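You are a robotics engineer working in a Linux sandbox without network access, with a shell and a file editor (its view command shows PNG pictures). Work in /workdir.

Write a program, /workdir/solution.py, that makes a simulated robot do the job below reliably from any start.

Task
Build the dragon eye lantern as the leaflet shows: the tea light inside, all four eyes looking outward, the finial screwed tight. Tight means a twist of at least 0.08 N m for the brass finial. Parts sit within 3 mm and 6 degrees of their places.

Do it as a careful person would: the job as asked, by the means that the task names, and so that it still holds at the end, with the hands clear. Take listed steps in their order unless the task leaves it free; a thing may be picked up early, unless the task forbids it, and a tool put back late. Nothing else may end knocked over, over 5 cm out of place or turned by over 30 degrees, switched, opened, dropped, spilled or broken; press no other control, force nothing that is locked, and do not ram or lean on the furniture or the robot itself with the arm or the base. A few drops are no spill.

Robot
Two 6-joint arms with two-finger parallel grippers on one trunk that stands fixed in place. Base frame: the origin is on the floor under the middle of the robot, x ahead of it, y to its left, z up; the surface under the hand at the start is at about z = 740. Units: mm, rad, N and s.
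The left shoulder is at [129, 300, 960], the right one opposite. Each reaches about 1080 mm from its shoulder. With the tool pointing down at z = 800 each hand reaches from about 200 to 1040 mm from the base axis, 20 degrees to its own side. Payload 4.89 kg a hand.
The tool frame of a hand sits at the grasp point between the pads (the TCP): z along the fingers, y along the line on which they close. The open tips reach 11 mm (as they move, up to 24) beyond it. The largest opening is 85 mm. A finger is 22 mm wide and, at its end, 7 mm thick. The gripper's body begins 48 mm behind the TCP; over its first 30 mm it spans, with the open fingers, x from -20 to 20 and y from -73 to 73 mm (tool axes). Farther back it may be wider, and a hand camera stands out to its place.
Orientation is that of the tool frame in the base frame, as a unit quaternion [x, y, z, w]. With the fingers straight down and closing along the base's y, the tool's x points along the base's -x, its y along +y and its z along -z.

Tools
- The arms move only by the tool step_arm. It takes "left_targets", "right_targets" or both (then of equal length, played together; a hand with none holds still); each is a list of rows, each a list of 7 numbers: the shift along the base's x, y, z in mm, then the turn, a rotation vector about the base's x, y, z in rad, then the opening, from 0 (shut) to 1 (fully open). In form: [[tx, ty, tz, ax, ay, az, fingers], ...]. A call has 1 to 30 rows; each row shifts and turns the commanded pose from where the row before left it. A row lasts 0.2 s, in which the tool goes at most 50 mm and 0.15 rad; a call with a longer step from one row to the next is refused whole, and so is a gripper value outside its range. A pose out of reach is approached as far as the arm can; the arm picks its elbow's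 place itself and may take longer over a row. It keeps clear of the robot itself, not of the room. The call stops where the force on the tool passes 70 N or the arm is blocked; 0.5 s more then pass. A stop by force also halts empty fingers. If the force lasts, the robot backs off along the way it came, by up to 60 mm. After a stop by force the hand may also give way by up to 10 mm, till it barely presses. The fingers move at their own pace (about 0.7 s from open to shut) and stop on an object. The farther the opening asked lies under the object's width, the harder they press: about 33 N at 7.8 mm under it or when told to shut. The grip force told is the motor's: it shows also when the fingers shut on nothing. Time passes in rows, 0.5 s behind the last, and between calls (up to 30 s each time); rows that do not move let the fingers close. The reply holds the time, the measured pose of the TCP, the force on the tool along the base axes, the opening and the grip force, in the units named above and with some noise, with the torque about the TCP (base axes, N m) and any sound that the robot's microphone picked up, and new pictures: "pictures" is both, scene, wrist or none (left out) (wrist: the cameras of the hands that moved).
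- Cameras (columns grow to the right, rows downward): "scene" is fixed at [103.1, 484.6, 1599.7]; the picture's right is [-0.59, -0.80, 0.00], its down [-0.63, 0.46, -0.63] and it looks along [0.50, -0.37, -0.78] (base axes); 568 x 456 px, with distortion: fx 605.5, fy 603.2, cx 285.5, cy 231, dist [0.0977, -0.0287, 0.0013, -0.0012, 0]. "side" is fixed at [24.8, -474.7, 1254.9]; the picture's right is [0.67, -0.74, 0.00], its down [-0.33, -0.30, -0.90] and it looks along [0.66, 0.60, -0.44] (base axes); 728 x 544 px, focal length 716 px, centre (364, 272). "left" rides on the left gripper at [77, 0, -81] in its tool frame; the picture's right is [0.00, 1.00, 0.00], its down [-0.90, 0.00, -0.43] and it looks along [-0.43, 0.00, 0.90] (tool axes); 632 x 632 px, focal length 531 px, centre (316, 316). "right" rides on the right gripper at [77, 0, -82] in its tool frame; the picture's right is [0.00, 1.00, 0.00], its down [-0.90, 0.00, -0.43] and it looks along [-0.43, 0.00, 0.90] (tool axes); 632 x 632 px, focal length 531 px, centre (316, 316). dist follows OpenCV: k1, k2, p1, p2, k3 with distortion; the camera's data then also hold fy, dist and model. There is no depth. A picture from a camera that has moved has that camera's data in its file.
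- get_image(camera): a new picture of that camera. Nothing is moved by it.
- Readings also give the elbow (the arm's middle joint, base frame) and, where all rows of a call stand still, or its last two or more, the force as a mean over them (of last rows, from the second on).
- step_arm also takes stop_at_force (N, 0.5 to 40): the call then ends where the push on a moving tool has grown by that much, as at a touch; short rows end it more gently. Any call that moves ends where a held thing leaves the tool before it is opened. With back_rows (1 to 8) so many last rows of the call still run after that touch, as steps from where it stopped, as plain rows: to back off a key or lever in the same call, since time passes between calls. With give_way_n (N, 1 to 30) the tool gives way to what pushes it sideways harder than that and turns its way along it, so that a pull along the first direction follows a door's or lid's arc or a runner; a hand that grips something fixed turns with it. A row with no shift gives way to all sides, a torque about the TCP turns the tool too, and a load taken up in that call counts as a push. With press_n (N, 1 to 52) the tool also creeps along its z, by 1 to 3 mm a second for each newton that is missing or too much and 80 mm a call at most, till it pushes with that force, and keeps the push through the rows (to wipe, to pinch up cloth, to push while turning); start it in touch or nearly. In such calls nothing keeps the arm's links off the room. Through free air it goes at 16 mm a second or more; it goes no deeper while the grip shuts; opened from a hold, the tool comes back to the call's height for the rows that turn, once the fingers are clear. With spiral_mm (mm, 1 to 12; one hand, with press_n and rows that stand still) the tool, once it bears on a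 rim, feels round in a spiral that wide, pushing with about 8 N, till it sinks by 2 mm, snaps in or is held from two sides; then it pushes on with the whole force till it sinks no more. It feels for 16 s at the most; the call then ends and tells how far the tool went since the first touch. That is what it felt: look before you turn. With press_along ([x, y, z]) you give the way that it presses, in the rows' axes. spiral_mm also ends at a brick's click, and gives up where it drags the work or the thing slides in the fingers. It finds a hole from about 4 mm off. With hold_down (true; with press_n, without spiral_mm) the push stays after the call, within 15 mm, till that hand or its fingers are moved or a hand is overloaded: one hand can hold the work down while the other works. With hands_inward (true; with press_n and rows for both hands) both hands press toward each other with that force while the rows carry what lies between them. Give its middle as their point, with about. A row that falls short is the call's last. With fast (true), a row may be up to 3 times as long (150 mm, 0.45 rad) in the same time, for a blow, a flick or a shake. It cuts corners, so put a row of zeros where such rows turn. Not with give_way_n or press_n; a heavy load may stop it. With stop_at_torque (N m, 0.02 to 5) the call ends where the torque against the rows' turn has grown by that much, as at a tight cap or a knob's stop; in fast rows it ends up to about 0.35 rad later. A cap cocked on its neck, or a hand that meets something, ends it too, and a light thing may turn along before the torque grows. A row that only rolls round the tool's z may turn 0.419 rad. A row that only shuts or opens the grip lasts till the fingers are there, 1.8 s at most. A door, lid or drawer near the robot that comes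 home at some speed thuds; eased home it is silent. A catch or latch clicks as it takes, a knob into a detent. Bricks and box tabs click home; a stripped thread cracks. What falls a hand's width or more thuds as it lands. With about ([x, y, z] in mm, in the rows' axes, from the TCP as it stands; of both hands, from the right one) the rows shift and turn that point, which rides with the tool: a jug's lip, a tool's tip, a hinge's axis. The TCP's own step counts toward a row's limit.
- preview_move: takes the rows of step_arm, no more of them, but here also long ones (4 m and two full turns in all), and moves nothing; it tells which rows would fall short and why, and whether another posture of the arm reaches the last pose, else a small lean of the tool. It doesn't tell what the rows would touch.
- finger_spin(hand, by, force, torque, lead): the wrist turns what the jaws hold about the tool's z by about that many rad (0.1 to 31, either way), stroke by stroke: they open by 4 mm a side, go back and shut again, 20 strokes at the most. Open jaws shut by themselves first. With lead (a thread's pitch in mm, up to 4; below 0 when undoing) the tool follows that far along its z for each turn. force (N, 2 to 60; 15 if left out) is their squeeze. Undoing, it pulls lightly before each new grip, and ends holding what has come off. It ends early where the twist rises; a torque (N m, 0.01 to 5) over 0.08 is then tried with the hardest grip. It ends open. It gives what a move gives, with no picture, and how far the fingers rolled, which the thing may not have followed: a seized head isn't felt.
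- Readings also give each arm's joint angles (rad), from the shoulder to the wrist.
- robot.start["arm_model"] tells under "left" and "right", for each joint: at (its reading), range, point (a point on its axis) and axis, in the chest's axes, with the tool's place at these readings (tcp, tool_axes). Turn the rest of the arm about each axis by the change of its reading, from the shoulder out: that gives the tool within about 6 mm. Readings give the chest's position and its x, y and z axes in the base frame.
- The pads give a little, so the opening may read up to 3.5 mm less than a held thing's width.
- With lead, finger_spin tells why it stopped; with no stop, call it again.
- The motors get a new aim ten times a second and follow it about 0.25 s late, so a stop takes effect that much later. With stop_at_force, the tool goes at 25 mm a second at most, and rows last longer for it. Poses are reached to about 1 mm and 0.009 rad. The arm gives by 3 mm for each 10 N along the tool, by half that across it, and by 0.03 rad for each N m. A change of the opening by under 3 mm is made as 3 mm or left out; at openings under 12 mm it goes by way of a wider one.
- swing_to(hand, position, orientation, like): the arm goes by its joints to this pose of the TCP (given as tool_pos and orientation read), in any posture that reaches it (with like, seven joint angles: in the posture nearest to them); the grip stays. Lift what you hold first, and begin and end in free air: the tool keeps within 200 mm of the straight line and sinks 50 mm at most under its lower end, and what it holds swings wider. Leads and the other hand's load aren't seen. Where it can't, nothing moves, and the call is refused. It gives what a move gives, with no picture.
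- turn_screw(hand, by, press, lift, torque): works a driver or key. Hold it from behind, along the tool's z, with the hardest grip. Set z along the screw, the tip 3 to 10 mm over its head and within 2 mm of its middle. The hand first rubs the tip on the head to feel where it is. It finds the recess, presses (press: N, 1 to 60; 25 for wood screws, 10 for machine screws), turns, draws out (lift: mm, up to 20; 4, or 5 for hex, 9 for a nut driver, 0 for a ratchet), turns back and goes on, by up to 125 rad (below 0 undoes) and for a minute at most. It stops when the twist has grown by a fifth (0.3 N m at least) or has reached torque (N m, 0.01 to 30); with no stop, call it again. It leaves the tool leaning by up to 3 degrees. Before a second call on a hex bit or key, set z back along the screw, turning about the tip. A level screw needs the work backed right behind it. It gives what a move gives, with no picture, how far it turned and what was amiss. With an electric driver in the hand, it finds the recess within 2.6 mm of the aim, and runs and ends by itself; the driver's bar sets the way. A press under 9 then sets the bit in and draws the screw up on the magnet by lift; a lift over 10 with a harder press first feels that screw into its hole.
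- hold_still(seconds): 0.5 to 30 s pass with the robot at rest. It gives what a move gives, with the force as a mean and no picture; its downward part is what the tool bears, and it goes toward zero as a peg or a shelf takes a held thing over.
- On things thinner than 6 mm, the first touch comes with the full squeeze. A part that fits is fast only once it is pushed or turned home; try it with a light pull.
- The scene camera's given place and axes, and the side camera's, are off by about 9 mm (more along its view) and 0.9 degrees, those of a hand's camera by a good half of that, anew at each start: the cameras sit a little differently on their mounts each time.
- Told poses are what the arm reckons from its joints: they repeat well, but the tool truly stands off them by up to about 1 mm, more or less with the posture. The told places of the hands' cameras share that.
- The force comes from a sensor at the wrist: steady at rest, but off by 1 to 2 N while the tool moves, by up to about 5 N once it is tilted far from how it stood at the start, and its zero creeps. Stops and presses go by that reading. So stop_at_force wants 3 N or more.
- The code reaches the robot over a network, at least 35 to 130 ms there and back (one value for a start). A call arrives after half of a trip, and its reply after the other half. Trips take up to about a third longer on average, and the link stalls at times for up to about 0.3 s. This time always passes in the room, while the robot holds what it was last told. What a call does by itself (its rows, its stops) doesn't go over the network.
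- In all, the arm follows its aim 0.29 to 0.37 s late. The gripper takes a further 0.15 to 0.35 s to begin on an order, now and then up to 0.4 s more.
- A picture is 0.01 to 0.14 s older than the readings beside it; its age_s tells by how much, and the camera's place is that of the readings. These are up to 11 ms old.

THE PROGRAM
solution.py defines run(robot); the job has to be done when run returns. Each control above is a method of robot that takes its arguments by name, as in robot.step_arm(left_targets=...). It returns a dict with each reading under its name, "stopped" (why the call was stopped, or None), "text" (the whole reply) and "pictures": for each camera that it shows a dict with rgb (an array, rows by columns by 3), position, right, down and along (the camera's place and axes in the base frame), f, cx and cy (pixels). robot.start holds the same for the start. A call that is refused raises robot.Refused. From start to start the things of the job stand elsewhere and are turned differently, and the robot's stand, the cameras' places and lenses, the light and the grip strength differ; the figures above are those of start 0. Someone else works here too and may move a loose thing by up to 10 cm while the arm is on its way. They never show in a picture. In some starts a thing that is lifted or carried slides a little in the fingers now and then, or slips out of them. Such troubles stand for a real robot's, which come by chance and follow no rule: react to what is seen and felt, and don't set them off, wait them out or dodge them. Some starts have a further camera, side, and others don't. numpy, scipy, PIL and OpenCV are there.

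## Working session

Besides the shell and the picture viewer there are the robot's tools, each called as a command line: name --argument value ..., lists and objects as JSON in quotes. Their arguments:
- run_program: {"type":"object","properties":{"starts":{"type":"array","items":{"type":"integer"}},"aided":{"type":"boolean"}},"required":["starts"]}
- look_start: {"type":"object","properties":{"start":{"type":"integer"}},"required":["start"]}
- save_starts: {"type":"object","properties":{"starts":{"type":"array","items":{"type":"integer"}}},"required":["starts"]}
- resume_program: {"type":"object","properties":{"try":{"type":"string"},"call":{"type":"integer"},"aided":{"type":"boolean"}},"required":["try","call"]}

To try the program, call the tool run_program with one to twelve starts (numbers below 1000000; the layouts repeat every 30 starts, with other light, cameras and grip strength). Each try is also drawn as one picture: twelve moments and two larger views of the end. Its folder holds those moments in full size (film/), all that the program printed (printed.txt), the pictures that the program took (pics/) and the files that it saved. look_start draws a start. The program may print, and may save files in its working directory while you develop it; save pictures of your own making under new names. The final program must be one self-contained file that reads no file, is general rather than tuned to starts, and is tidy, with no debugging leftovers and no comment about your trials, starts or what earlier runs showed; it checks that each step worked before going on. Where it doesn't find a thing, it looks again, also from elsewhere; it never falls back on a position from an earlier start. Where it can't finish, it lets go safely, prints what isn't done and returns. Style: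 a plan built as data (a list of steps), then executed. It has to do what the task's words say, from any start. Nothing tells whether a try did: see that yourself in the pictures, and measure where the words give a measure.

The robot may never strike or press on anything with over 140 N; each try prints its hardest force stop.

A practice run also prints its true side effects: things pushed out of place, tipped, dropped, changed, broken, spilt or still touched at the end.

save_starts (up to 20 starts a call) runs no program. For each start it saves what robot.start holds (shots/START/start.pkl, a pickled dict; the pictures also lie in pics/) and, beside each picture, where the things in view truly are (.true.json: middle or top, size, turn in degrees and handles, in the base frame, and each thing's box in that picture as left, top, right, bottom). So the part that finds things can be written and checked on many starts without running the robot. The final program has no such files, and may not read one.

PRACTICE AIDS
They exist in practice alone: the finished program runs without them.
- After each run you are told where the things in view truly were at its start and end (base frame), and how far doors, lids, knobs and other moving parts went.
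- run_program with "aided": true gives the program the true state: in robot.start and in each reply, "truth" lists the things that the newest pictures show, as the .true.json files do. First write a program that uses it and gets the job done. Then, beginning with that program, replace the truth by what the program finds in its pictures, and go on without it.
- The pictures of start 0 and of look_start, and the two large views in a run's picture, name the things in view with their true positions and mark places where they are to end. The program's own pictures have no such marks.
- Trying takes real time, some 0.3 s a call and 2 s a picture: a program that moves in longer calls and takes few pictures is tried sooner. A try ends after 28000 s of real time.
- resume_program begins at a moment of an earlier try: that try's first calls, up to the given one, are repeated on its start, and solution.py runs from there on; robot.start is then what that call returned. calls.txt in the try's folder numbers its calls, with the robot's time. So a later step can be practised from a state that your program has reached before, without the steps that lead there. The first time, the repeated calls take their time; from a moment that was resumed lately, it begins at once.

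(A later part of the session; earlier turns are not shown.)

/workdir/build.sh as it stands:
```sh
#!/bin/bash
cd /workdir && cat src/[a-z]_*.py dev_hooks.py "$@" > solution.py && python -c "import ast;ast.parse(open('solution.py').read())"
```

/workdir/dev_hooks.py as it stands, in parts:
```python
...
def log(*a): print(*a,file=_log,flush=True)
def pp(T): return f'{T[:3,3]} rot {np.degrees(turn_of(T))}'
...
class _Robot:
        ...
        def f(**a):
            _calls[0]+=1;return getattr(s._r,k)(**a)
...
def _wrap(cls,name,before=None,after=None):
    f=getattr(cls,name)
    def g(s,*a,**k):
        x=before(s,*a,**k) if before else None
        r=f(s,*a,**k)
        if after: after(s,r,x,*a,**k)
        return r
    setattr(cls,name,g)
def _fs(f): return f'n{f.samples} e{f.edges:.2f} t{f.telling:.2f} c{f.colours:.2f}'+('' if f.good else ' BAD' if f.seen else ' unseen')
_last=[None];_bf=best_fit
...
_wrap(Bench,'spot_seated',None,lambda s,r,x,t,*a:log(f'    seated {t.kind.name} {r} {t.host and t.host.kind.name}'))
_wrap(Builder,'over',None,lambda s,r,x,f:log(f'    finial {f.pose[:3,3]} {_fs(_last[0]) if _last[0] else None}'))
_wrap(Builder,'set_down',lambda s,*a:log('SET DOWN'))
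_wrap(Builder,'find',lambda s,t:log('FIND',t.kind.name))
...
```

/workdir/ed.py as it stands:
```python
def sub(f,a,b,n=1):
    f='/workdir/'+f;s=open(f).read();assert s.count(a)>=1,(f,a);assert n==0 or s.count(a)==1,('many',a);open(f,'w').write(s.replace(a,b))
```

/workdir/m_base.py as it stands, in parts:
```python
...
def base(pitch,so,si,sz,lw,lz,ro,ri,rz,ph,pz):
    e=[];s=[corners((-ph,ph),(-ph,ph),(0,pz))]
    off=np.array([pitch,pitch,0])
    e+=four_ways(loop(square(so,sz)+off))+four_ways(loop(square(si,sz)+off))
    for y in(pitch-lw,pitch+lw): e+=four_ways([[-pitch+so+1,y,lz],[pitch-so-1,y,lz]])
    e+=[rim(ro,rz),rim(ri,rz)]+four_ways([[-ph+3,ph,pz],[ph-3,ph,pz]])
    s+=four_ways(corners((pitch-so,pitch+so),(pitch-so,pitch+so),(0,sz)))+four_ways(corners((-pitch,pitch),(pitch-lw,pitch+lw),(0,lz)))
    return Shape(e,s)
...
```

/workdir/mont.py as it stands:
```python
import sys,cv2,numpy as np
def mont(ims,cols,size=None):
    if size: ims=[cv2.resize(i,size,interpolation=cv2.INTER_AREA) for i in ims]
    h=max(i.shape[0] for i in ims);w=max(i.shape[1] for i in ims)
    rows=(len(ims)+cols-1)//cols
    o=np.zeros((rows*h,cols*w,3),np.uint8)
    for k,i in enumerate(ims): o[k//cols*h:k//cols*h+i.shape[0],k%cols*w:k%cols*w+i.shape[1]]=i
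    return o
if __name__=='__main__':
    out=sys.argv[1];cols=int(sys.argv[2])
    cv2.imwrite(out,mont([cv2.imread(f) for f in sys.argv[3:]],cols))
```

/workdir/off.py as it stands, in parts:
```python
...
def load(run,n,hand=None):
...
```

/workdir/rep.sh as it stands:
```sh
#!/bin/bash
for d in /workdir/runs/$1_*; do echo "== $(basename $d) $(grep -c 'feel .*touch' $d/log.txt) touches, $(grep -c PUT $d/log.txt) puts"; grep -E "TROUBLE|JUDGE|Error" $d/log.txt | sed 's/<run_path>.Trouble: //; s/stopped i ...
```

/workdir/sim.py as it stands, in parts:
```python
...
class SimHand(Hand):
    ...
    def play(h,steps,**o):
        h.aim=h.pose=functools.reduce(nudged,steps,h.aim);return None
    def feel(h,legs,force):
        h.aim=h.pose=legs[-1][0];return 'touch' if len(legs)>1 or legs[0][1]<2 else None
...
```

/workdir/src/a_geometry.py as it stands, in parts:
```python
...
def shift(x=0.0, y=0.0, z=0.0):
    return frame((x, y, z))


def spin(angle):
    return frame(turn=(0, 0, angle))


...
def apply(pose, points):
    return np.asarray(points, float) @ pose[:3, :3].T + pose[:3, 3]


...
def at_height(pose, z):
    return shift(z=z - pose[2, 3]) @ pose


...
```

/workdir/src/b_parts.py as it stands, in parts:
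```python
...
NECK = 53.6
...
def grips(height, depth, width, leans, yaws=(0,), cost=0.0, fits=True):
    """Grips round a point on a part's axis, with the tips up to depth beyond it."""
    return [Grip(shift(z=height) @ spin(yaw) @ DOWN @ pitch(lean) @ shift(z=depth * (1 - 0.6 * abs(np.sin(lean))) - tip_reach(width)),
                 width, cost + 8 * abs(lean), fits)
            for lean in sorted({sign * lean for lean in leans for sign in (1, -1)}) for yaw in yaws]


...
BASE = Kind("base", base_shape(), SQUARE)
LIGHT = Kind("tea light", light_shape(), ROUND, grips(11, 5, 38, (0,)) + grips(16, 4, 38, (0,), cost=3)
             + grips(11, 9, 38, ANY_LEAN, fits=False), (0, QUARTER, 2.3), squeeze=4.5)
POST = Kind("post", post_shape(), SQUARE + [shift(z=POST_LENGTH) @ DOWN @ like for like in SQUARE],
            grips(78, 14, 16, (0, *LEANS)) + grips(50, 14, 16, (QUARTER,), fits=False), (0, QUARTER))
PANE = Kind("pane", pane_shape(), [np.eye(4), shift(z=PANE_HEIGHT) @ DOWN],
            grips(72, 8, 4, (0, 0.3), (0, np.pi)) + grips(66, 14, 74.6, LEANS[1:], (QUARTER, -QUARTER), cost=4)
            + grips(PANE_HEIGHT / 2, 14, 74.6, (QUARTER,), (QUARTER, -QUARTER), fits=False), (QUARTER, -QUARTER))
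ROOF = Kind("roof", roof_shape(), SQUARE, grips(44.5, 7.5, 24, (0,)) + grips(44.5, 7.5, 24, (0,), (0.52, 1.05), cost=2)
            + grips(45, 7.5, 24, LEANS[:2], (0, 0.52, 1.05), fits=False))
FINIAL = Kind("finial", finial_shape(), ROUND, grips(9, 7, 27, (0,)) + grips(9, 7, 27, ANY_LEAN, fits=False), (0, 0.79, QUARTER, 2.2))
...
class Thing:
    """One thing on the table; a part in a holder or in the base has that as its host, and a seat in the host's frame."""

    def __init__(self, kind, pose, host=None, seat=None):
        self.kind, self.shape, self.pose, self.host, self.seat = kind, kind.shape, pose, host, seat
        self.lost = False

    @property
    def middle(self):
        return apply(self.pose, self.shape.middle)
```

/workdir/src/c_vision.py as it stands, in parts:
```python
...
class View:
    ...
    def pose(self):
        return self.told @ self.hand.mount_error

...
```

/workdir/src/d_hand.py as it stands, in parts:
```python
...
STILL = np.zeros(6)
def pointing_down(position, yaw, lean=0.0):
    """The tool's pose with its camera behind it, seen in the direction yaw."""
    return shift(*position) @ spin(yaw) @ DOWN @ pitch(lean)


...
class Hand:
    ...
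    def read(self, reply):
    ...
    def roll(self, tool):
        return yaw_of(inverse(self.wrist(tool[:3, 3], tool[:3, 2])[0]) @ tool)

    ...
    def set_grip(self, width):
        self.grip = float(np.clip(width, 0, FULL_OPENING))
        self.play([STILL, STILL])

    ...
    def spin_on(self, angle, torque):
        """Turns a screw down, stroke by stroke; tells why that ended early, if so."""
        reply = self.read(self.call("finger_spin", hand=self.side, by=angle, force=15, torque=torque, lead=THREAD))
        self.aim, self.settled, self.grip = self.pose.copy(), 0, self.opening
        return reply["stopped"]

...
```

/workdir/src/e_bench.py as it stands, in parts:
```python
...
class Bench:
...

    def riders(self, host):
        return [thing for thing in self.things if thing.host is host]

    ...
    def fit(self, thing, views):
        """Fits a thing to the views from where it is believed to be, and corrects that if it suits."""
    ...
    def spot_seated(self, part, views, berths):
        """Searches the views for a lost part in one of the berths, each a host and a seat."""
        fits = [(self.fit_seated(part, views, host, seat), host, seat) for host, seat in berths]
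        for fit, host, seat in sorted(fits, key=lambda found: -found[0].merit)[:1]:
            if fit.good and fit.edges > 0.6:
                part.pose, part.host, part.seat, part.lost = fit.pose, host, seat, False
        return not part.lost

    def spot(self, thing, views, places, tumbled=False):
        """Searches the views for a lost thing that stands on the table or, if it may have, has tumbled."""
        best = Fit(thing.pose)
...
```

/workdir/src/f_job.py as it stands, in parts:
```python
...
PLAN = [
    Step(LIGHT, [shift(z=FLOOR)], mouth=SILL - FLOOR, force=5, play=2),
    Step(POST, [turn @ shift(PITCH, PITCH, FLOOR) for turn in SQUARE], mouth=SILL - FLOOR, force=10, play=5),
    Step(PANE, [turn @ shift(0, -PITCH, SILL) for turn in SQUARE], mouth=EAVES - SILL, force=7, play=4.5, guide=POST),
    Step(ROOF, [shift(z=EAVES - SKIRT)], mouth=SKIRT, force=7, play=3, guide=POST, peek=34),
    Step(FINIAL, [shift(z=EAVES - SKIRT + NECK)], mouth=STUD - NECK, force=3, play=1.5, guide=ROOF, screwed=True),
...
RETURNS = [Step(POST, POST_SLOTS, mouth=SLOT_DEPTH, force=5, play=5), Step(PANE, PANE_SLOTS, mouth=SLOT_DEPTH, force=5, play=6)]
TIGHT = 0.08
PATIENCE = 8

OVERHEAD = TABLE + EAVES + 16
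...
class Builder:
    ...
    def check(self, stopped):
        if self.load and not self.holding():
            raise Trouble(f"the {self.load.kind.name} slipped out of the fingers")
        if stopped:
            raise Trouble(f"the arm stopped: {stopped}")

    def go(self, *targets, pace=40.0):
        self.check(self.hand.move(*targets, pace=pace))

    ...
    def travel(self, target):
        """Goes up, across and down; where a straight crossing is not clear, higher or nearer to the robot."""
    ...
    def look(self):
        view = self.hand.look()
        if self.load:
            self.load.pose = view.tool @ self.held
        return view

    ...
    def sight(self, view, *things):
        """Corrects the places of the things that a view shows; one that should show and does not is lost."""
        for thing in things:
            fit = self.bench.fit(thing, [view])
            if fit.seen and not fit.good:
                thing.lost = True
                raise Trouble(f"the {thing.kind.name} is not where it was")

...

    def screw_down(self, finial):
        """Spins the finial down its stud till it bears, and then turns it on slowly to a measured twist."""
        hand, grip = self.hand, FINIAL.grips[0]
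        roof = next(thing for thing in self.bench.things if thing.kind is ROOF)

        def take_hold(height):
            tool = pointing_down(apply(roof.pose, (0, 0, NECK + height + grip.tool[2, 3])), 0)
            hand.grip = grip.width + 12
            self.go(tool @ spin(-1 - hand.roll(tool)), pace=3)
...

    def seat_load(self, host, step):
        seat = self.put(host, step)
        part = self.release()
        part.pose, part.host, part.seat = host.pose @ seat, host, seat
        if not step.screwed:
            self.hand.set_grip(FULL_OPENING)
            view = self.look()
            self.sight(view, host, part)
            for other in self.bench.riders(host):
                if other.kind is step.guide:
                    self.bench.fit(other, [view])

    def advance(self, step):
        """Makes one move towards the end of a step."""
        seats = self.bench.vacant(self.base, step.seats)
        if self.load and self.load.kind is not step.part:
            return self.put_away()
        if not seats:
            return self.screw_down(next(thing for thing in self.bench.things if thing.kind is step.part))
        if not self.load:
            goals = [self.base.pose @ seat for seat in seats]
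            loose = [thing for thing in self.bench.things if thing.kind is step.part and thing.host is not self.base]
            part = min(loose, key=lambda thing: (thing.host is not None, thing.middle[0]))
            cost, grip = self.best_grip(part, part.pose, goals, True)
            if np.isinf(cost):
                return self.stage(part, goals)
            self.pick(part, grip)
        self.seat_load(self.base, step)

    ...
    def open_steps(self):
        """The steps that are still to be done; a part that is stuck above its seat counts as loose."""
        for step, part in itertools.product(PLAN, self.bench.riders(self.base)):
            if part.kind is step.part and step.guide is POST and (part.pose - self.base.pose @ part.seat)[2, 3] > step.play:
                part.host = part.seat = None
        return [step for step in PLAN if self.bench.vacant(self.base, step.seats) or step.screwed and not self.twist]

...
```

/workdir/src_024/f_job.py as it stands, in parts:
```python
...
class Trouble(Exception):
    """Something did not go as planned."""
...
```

```bash
cd /workdir && cat sim.py off.py t_search.py t_load.py
```

```text
# dev-only: symbolic run of the planner on true layouts (no vision, no physics)
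exec(open('off.py').read())
import json
def layout(n):
    T={}
    for f in glob.glob(f'shots/{n}/pics/*.true.json'):
        d=json.load(open(f));d=d if isinstance(d,list) else d.get('things',d)
        for t in d: T[t['name'],*t['centre']]=t
    return list(T.values())
class SimHand(Hand):
    def __init__(h):
        h.side,h.sign,h.shoulder='left',1,np.array([60.,420,960]);h.pose=h.aim=pointing_down((504,520,1075),0);h.grip=85;h.settled=1;h.opening=85;h.pinch=9
        h.mount=load('runs/027_start16',0).hand.mount
    def play(h,steps,**o):
        h.aim=h.pose=functools.reduce(nudged,steps,h.aim);return None
    def feel(h,legs,force):
        h.aim=h.pose=legs[-1][0];return 'touch' if len(legs)>1 or legs[0][1]<2 else None
class Sim(Builder):
    def __init__(s,n,wall=606):
        s.hand,s.bench=SimHand(),Bench();s.leaflet,s.base=s.bench.add(LEAFLET),s.bench.add(BASE)
        for kind in PANE_HOLDER,POST_HOLDER,ROOF,LIGHT,FINIAL: s.bench.add(kind)
        s.load=s.held=s.width=None;s.oriented,s.twist=True,None;s.bench.wall=wall;s.notes=[]
        s.bench.clutter[:]=-1;s.bench.clutter[CELLS[:,1]<-260]=1;L=layout(n)
        for t in L:
            k=NAMES.get(t['name'])
            if k and k not in (POST,PANE):
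                th=next(x for x in s.bench.things if x.kind is k);s.bench.move(th,at_height(true_pose(t),TABLE));th.lost=False
        s.missing=[t.kind.name for t in s.bench.things if t.lost]
        for t in [t for t in s.bench.things if t.lost]: s.bench.things.remove(t)
    def holding(s): return s.load is not None
    def look(s):
        if s.load: s.load.pose=s.hand.pose@s.held
        class V:
            def eye_votes(v,p): return 0
        return V()
    def sight(s,*a): pass
    def sight_load(s,v): pass
    def screw_down(s,f): s.twist=.17
    def stage(s,part,goals): s.notes.append('stage '+part.kind.name);return super().stage(part,goals)
    def pick(s,part,grip):
        if grip.cost>0: s.notes.append(f'{part.kind.name}:{grip.cost:.1f}')
        return super().pick(part,grip)
Bench.fit=lambda s,t,v:None
if __name__=='__main__':
    for n in range(int(sys.argv[1]),int(sys.argv[2])):
        t=time.time();b=Sim(n);out=[]
        import io
        with contextlib.redirect_stdout(io.StringIO()) as f: b.build()
        print(n,b.missing,b.notes,sorted(set(l for l in f.getvalue().split('\n') if l and 'is built' not in l)),f'{time.time()-t:.0f}s',flush=True)
# dev-only: load the sources and saved views offline
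import pickle,glob,sys,time
for f in sorted(glob.glob('/workdir/src/[a-z]_*.py')): exec(open(f).read())
from mont import mont
np.set_printoptions(precision=2,suppress=True,linewidth=200)
def pp(T): return f'{T[:3,3]} rot {np.degrees(turn_of(T))}'
class FakeHand: pass
def load(run,n,hand=None):
    f=glob.glob(f'/workdir/runs/{run:03d}_*/v_{n:03d}_*')[0] if isinstance(run,int) else glob.glob(f'{run}/v_{n:03d}_*')[0]
    d=pickle.load(open(f,'rb'))
    if 'png' in d: d['rgb']=cv2.imdecode(d['png'],1)
    h=hand
    if h is None: h=FakeHand();h.mount=d['mount'];h.mount_error=d['err']
    if not hasattr(h,'grey'):
        if 'grey' in d: h.grey=d['grey']
        else:
            h.opening=85;h.grey=View(h,pickle.load(open('/workdir/shots/%s/start.pkl'%f.split('start')[1].split('/')[0],'rb'))['pictures']['left']).table_grey()
    h.opening=d['w'];v=View(h,d);v.d=d;v.name=f.split('/')[-1];return v
def overlay(v,items,k=2,crop=None,others=()):
    im=cv2.resize((255*(v.image[...,::-1]/255)**.7).astype(np.uint8),None,fx=k,fy=k,interpolation=cv2.INTER_CUBIC)
    for sh,T in items:
        pts,px,n=v.edge_samples(sh,T,others)
        if not len(pts): continue
        off,c=v.find_edges(px,n,1.5)
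        for a,o,cc in zip(px,off,c): cv2.circle(im,tuple(np.round(((a+.5)*k-.5)*8).astype(int)),8,(0,255,0) if abs(o)<.8 and cc>6 else (0,0,255),-1,cv2.LINE_AA,3)
    cv2.putText(im,v.name,(5,15),0,0.5,(0,0,255),1)
    return im if crop is None else im[crop[1]*k:crop[3]*k,crop[0]*k:crop[2]*k]
NAMES={'lantern base':BASE,'electric tea light':LIGHT,'grooved post':POST,'eye pane':PANE,'lantern roof':ROOF,'brass finial':FINIAL,'post holder':POST_HOLDER,'pane holder':PANE_HOLDER,'leaflet':LEAFLET}
def true_pose(t):
    p=frame([*t['centre'][:2],t['foot_top_z'][0]],[0,0,np.radians(t['yaw'])])
    return p@shift(y=-93) if t['name']=='leaflet' else p
def survey(run,calibrated=True):
    h=FakeHand();v=load(run,11);h.mount=v.hand.mount;h.mount_error=v.hand.mount_error if calibrated else np.eye(4)
    vs=[load(run,n,h) for n in range(12)];T={}
    for v in vs:
        for t in v.d['truth']:
            if t['name'] in NAMES: T[t['name'],round(t['centre'][0]/5)]=Thing(NAMES[t['name']],true_pose(t))
    return vs,list(T.values())
RUNS=sorted(glob.glob('/workdir/runs/009_*')+glob.glob('/workdir/runs/010_*'))
def classmap(v):
    pal=np.array([[128,128,128],[40,40,40],[20,60,120],[90,170,230],[0,200,0],[0,220,255],[255,255,255]]);c=v.colours
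    n=c.sum(0);im=np.tensordot(c.astype(float),pal,(0,0))/np.maximum(n,1)[...,None];im[n==0]=(255,0,255);return im.astype(np.uint8)
KINDS={k.name:k for k in list(globals().values()) if isinstance(k,Kind)}
def things_of(v):
    S=v.d['state'];th=[Thing(KINDS[n],p,None,seat) for n,p,_,seat,_ in S['things']]
    for t,(n,p,host,seat,lost) in zip(th,S['things']): t.host=None if host is None else th[host];t.lost=lost
    if S['load'] is not None: th[S['load']].pose=v.tool@S['held']
    return th
def show(run,ns,out='v/a.png',cols=2,k=1,crop=None):
    ims=[]
    for n in ns:
        v=load(run,n);th=[t for t in things_of(v) if not t.lost]
        im=cv2.resize((255*(v.image[...,::-1]/255)**.7).astype(np.uint8),None,fx=k,fy=k,interpolation=cv2.INTER_CUBIC)
        for t in th:
            pts,px,nr=v.edge_samples(t.shape,t.pose,[o for o in th if o is not t])
            if not len(pts): continue
            off,c=v.find_edges(px,nr,1.5)
            for a,o,cc in zip(px,off,c): cv2.circle(im,tuple(np.round(((a+.5)*k-.5)*8).astype(int)),5,(0,255,0) if abs(o)<.8 and cc>6 else (0,0,255),-1,cv2.LINE_AA,3)
        if crop is not None: im=im[crop[1]*k:crop[3]*k,crop[0]*k:crop[2]*k].copy()
        cv2.putText(im,v.name,(5,15),0,0.5,(0,0,255),1);ims.append(im)
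    cv2.imwrite(out,mont(ims,cols))
def builder_of(v):
    S=v.d['state'];b=Builder.__new__(Builder);b.bench=Bench();b.bench.things=th=things_of(v);b.bench.clutter=S['clutter'].copy();b.bench.wall=S.get('wall',665)
    h=b.hand=Hand.__new__(Hand);h.side,h.sign,h.shoulder='left',1,np.array([60.,420,960]);h.mount,h.mount_error,h.grey,h.aim,h.grip=S['mount'],S['err'],S['grey'],S['aim'],S['grip']
    for t in th:
        for step in PLAN+RETURNS:
            for s in step.seats:
                if t.seat is not None and t.kind is step.part and np.allclose(s,t.seat): t.seat=s
    b.load=None if S['load'] is None else th[S['load']];b.held,b.width=S['held'],S['width'];b.base=[t for t in th if t.kind is BASE][0]
    return b
exec(open('off.py').read())
places=grid(np.arange(380,900,98),np.arange(-280,620,98),(TABLE,))
def up(n,per): return [spin(k*per/n) for k in range(n)]
for run in RUNS:
    vs,things=survey(run,False);vs=vs[:6];h=vs[0].hand;known=[];out=[];t0=time.time()
    for kind,rests,per in (('leaflet',[spin(a) for a in np.arange(-2.3,-.8,.15)],2*np.pi),('base',up(6,QUARTER),QUARTER),('pane holder',up(24,2*np.pi),2*np.pi),('post holder',up(12,np.pi),np.pi),('roof',up(6,QUARTER),QUARTER),('light',up(1,1),0),('finial',up(1,1),0)):
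        sh=SHAPES[kind]
        if 'holder' in kind: sh=joined([(sh,np.eye(4))]+[(SHAPES[kind[:4]],s) for s in (POST_SLOTS if kind[1]=='o' else PANE_SLOTS)])
        f=search(vs,sh,rests,places+([200,0,0] if kind=='leaflet' else 0),known);T=[t for t in things if t.kind==kind][0]
        d=lambda p:np.linalg.norm(p[:3,3]-T.pose[:3,3])
        other=max([s for s,p in f if d(p)>30]+[-9])
        out.append(f'{kind[:6]} {f[0][0]:.1f}/{other:.1f} {d(f[0][1]):.0f}mm {np.degrees(wrap(yaw_of(f[0][1])-yaw_of(T.pose),per)) if per else 0:.0f}d')
        t=Thing(kind,f[0][1]);t.shape=sh;known.append(t)
        if kind=='base': h.mount_error=load(run,11).hand.mount_error
        if kind!='base' and kind!='leaflet':
            g=fit_edges(vs,sh,f[0][1],[4,4,0,0,0,.04*(per>0)]);out[-1]+=f' m{g.match:.2f} {d(g.pose):.1f}'
    t=known[0];g=fit_edges(vs,t.shape,t.pose,[15,15,0,0,0,.1],(20,16,12,8,6,4,3,2,1.5),known[1:]);T=[t for t in things if t.kind=='leaflet'][0]
    print(run[-3:],' | '.join(out),f'L m{g.match:.2f} {d(g.pose):.0f}',flush=True)
exec(open('off.py').read())
import multiprocessing as mp
last=[None];_bf=best_fit
def best_fit(*a,**k):
    last[0]=_bf(*a,**k);return last[0]
def job(a):
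    R,n,held,slide,swing=a;v=load(R,n);b=builder_of(v);K=b.load.kind
    c=shift(z=tip_reach(b.width)-8)
    b.held=shift(z=-slide)@c@pitch(-swing)@inverse(c)@held
    c=apply(v.tool@held,K.shape.middle)
    t=min([t for t in v.d['truth'] if NAMES.get(t['name']) is K],key=lambda t:np.linalg.norm(t['centre']-c))
    t0=time.time()
    try: b.sight_load(v);ok=True
    except Trouble: ok=False
    f=last[0];e=(apply(f.pose,K.shape.middle)-t['centre'])@v.tool[:3,:3]
    return K.name,R[-7:],n,slide,swing,ok,f.edges,f.telling,e[0],e[2],np.degrees(lean_of(f.pose))-t['tilt'],time.time()-t0
jobs=[]
kinds=sys.argv[2].split(',');perts=eval(sys.argv[3]) if len(sys.argv)>3 else [(0,0)]
for R in sorted(glob.glob('/workdir/runs/%s_*'%sys.argv[1])):
    prev=None
    for f in sorted(glob.glob(R+'/v_*')):
        d=pickle.load(open(f,'rb'));S=d['state']
        if S['load'] is None: prev=None;continue
        name=S['things'][S['load']][0]
        if prev is None:
            prev=S['held']
            if name.split()[-1] in kinds and any(NAMES.get(t['name']) is KINDS[name] for t in d['truth']): jobs+=[(R,int(f[-8:-5]),prev,*p) for p in perts]
with mp.Pool(2) as P: res=P.map(job,jobs)
for k in sorted({r[0] for r in res}):
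  for p in perts:
    rs=[r for r in res if r[0]==k and r[3:5]==p];A=np.array([r[6:] for r in rs])
    print(k,p,len(rs),'edges min/med',A[:,0].min().round(2),np.median(A[:,0]).round(2),'tell',A[:,1].min().round(2),np.median(A[:,1]).round(2),'med err',np.median(A[:,2:5],0),'sd',A[:,2:5].std(0),'t %.1f'%A[:,5].mean())
    for r in rs:
        if not r[5] or abs(r[8])>1.6 or abs(r[9]-np.median(A[:,3]))>2 or abs(r[10])>1.7: print('   ',r[1:3],r[5],np.array(r[6:]))
```

```bash
cd /workdir && cat > e1.py <<'EOF'
from ed import sub
sub('src/e_bench.py','''            if fit.good and fit.edges > 0.6:
                part.pose, part.host, part.seat, part.lost = fit.pose, host, seat, False
        return not part.lost
''','''            if fit.good and fit.edges > 0.6:
                part.pose, part.host, part.seat, part.lost = fit.pose, host, seat, False
                if part.stuck:
                    part.host = part.seat = None
        return not part.lost
''')
sub('src/e_bench.py','''        """Searches the views for a lost part in one of the berths, each a host and a seat."""''','''        """Searches the views for a lost part in one of the berths, each a host and a seat; one that is stuck counts as loose."""''')
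sub('src/b_parts.py','''    @property
    def middle(self):
        return apply(self.pose, self.shape.middle)
''','''    @property
    def middle(self):
        return apply(self.pose, self.shape.middle)

    @property
    def rise(self):
        """How far a part stands above its seat."""
        return (self.pose - self.host.pose @ self.seat)[2, 3]

    @property
    def stuck(self):
        """Whether a part that should have sunk into the lantern has not."""
        return self.kind in (PANE, ROOF) and self.host is not None and self.host.kind is BASE and self.rise > 3.5
''')
s=open('src/f_job.py').read()
a=s.index('    def screw_down(self, finial):');b=s.index('    def seat_load(')
s=s[:a]+'''    def on_stud(self, rise):
        """The tool's pose for holding the finial at this height above its seat, with the wrist free to turn clockwise."""
        tool = pointing_down(apply(self.bench.first(ROOF).pose, (0, 0, NECK + rise + FINIAL.grips[0].tool[2, 3])), 0)
        return tool @ spin(-1 - self.hand.roll(tool))

    def finial_rise(self):
        """Looks down between the open fingers to see how far the finial stands above its seat."""
        finial = self.bench.first(FINIAL)
        self.hand.grip = FINIAL.grips[0].width + 12
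        self.go(at_height(self.hand.aim, self.on_stud(26)[2, 3]))
        self.sight(self.look(), self.base, self.bench.first(ROOF), finial)
        return finial.rise

    def tighten(self):
        """Turns the finial on slowly, to well over the twist that is asked for; tells the greatest twist felt."""
        hand = self.hand
        self.go(self.on_stud(0), pace=3)
        hand.set_grip(0)
        hand.feel([(shift(z=-3) @ hand.aim, 1)], 15)
        zero, twists = hand.twist(0), [0.0]
        while len(twists) < 40 and twists[-1] < 2.1 * TIGHT:
            twists.append(hand.twist(0.022) - zero)
        hand.twist(-0.05)
        hand.feel([(shift(z=3) @ hand.aim, 1)], 15)
        hand.set_grip(FINIAL.grips[0].width + 12)
        return max(twists)

    def screw_down(self):
        """Spins the finial down its stud till it bears on the roof, and tightens it."""
        self.travel(self.on_stud(26))
        bears = False
        for _ in range(8):
            rise = self.finial_rise()
            if bears and rise < SCREWED_HOME:
                break
            self.go(self.on_stud(max(rise, 0)), pace=3)
            bears = self.hand.spin_on(12, 0.07)
        else:
            raise Trouble("the finial does not screw down")
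        twist = self.tighten()
        if self.finial_rise() > SCREWED_HOME or twist < 1.4 * TIGHT:
            raise Trouble("the finial does not get tight")
        self.go(shift(z=100) @ self.hand.aim)
        self.twist = twist

'''+s[b:]
open('src/f_job.py','w').write(s)
sub('src/f_job.py','TIGHT = 0.08\n','TIGHT = 0.08\nSCREWED_HOME = 2.2\n')
sub('src/f_job.py','return self.screw_down(next(thing for thing in self.bench.things if thing.kind is step.part))','return self.screw_down()')
sub('src/f_job.py','''        """The steps that are still to be done; a part that is stuck above its seat counts as loose."""
        for step, part in itertools.product(PLAN, self.bench.riders(self.base)):
            if part.kind is step.part and step.guide is POST and (part.pose - self.base.pose @ part.seat)[2, 3] > step.play:
                part.host = part.seat = None
''','')
sub('src/f_job.py','''            if fit.seen and not fit.good:
                thing.lost = True
                raise Trouble(f"the {thing.kind.name} is not where it was")''','''            if fit.seen and not fit.good or thing.stuck:
                thing.lost = True
                raise Trouble(f"the {thing.kind.name} is not where it should be")''')
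sub('src/e_bench.py','''    def riders(self, host):''','''    def first(self, kind):
        return next(thing for thing in self.things if thing.kind is kind)

    def riders(self, host):''')
sub('dev_hooks.py','''_wrap(Builder,'over',None,lambda s,r,x,f:log(f'    finial {f.pose[:3,3]} {_fs(_last[0]) if _last[0] else None}'))\n''','')
sub('sim.py','def screw_down(s,f)','def screw_down(s)')
EOF
python e1.py && ./build.sh && export OMP_NUM_THREADS=1 && time python t_load.py 030 post,roof,light,finial '[(0,0),(6,0)]' 2>&1 | tail -40
```

```text
finial (0, 0) 13 edges min/med 0.7 0.89 tell 0.68 0.85 med err [-0.03  0.47  0.19] sd [0.58 0.46 0.09] t 0.4
finial (6, 0) 13 edges min/med 0.68 0.88 tell 0.66 0.85 med err [0.07 0.36 0.22] sd [0.58 0.69 0.09] t 0.4
post (0, 0) 48 edges min/med 0.74 0.89 tell 0.61 0.84 med err [-0.18  0.32  0.28] sd [0.62 0.48 0.29] t 0.7
post (6, 0) 48 edges min/med 0.73 0.89 tell 0.61 0.84 med err [-0.16  0.32  0.26] sd [0.63 0.49 0.28] t 0.8
roof (0, 0) 13 edges min/med 0.6 0.77 tell 0.57 0.78 med err [0.03 0.19 0.13] sd [0.38 0.55 0.07] t 3.6
roof (6, 0) 13 edges min/med 0.6 0.77 tell 0.57 0.79 med err [0.04 0.18 0.13] sd [0.34 0.56 0.07] t 3.6
tea light (0, 0) 13 edges min/med 0.62 0.82 tell 0.58 0.8 med err [-0.22 -0.63  0.15] sd [0.49 0.7  0.21] t 0.6
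tea light (6, 0) 13 edges min/med 0.61 0.83 tell 0.59 0.81 med err [-0.19 -0.68  0.16] sd [0.46 0.78 0.15] t 0.7
    ('start19', 13) True [ 0.61  0.59 -0.79 -2.77  0.57  0.84]
real	1m37.937s
user	3m12.144s
sys	0m1.195s
```

```bash
cd /workdir && python - <<'EOF'
from ed import sub
sub('src/f_job.py','''        self.go(shift(z=100) @ self.hand.aim)
        self.twist = twist
''','''        self.twist = twist
        self.go(shift(z=100) @ self.hand.aim)
''')
EOF
for r in 024 027 030; do for d in runs/${r}_*; do echo "$(basename $d): $(grep -h Trouble $d/printed.txt | uniq -c | sed 's/Trouble: //; s/  */ /g' | cut -c1-70 | head -4 | tr '\n' '|')"; done; done | grep -v ': $'; grep -l slipped runs/*/printed.txt
```

```text
024_start1:  2 the roof does not sit right in the fingers.|
024_start5:  10 the finial is not where it was.| 1 the finial does not sit right in the fingers.| 1 the finial is not where it was.|
024_start6:  1 the pane does not go in.| 1 the finial slipped out of the fingers.|
024_start8:  1 the pane does not sit right in the fingers.| 1 the pane is not where it was.|
024_start9:  1 the pane does not go in.| 2 the pane is not where it was.|
027_start1:  1 the tea light is not where it was.|
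027_start12:  1 the arm stopped: stopped in row 21 (left hand): the arm was blocked| 2 the arm stopped: stopped in row 3 (left hand): the arm was blocked | 1 the arm stopped: stopped in row 3 (left hand): the arm was blocked;| 1 the arm stopped: stopped in row 3 (left hand): the arm was blocked |
027_start13:  1 the post is not where it was.| 1 the arm stopped: stopped in row 6 (left hand): the force on the too| 18 the post cannot be taken where it lies.|
027_start14:  1 the tea light does not sit right in the fingers.|
027_start16:  1 the roof does not go in.| 19 the roof cannot be taken where it lies.|
030_start21:  1 the finial is not on its stud.| 8 the finial is nowhere to be seen.|
030_start22:  1 the finial is not where it was.|
030_start25:  1 the pane does not go in.|
runs/011_start1/printed.txt
runs/024_start6/printed.txt
```

```bash
cd /workdir && cat > x_drop.py <<'EOF'

# dev-only: lets parts fall at random moments of the carry
_rng=[None];_todo={}
_put=Builder.put
def _put_drop(s,host,step):
    if _rng[0] is None:
        _rng[0]=np.random.default_rng(int(abs(s.base.pose[0,3]*7+s.base.pose[1,3]*13)//20)+DROP_SEED)
        for k,n in ((LIGHT,1),(POST,4),(PANE,4),(ROOF,1),(FINIAL,1)): _todo[k]=int(_rng[0].integers(n)) if _rng[0].random()<DROP_P else -1
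    k=s.load.kind;_todo[k]-=1
    if _todo[k]==-1:
        f=_rng[0].random();f=f*f
        goal=s.hand.aim.copy();goal[:2,3]+=f*(host.pose[:2,3]-goal[:2,3])
        s.travel(goal);g=s.hand.grip
        log(f'DROP {k.name} at {f:.2f} {pp(s.hand.pose@s.held)}');print(f'(test drop of the {k.name})')
        s.hand.set_grip(min(s.width+10,85));s.hand.play([STILL]*3);s.hand.set_grip(g);s.hand.play([STILL]*3)
        s.check('drop')
    return _put(s,host,step)
Builder.put=_put_drop
DROP_SEED=0;DROP_P=0.5
EOF
./build.sh x_drop.py; sed -i 's/TROUBLE|JUDGE|Error/TROUBLE|JUDGE|Error|DROP/' rep.sh
```

```text
(no output)
```

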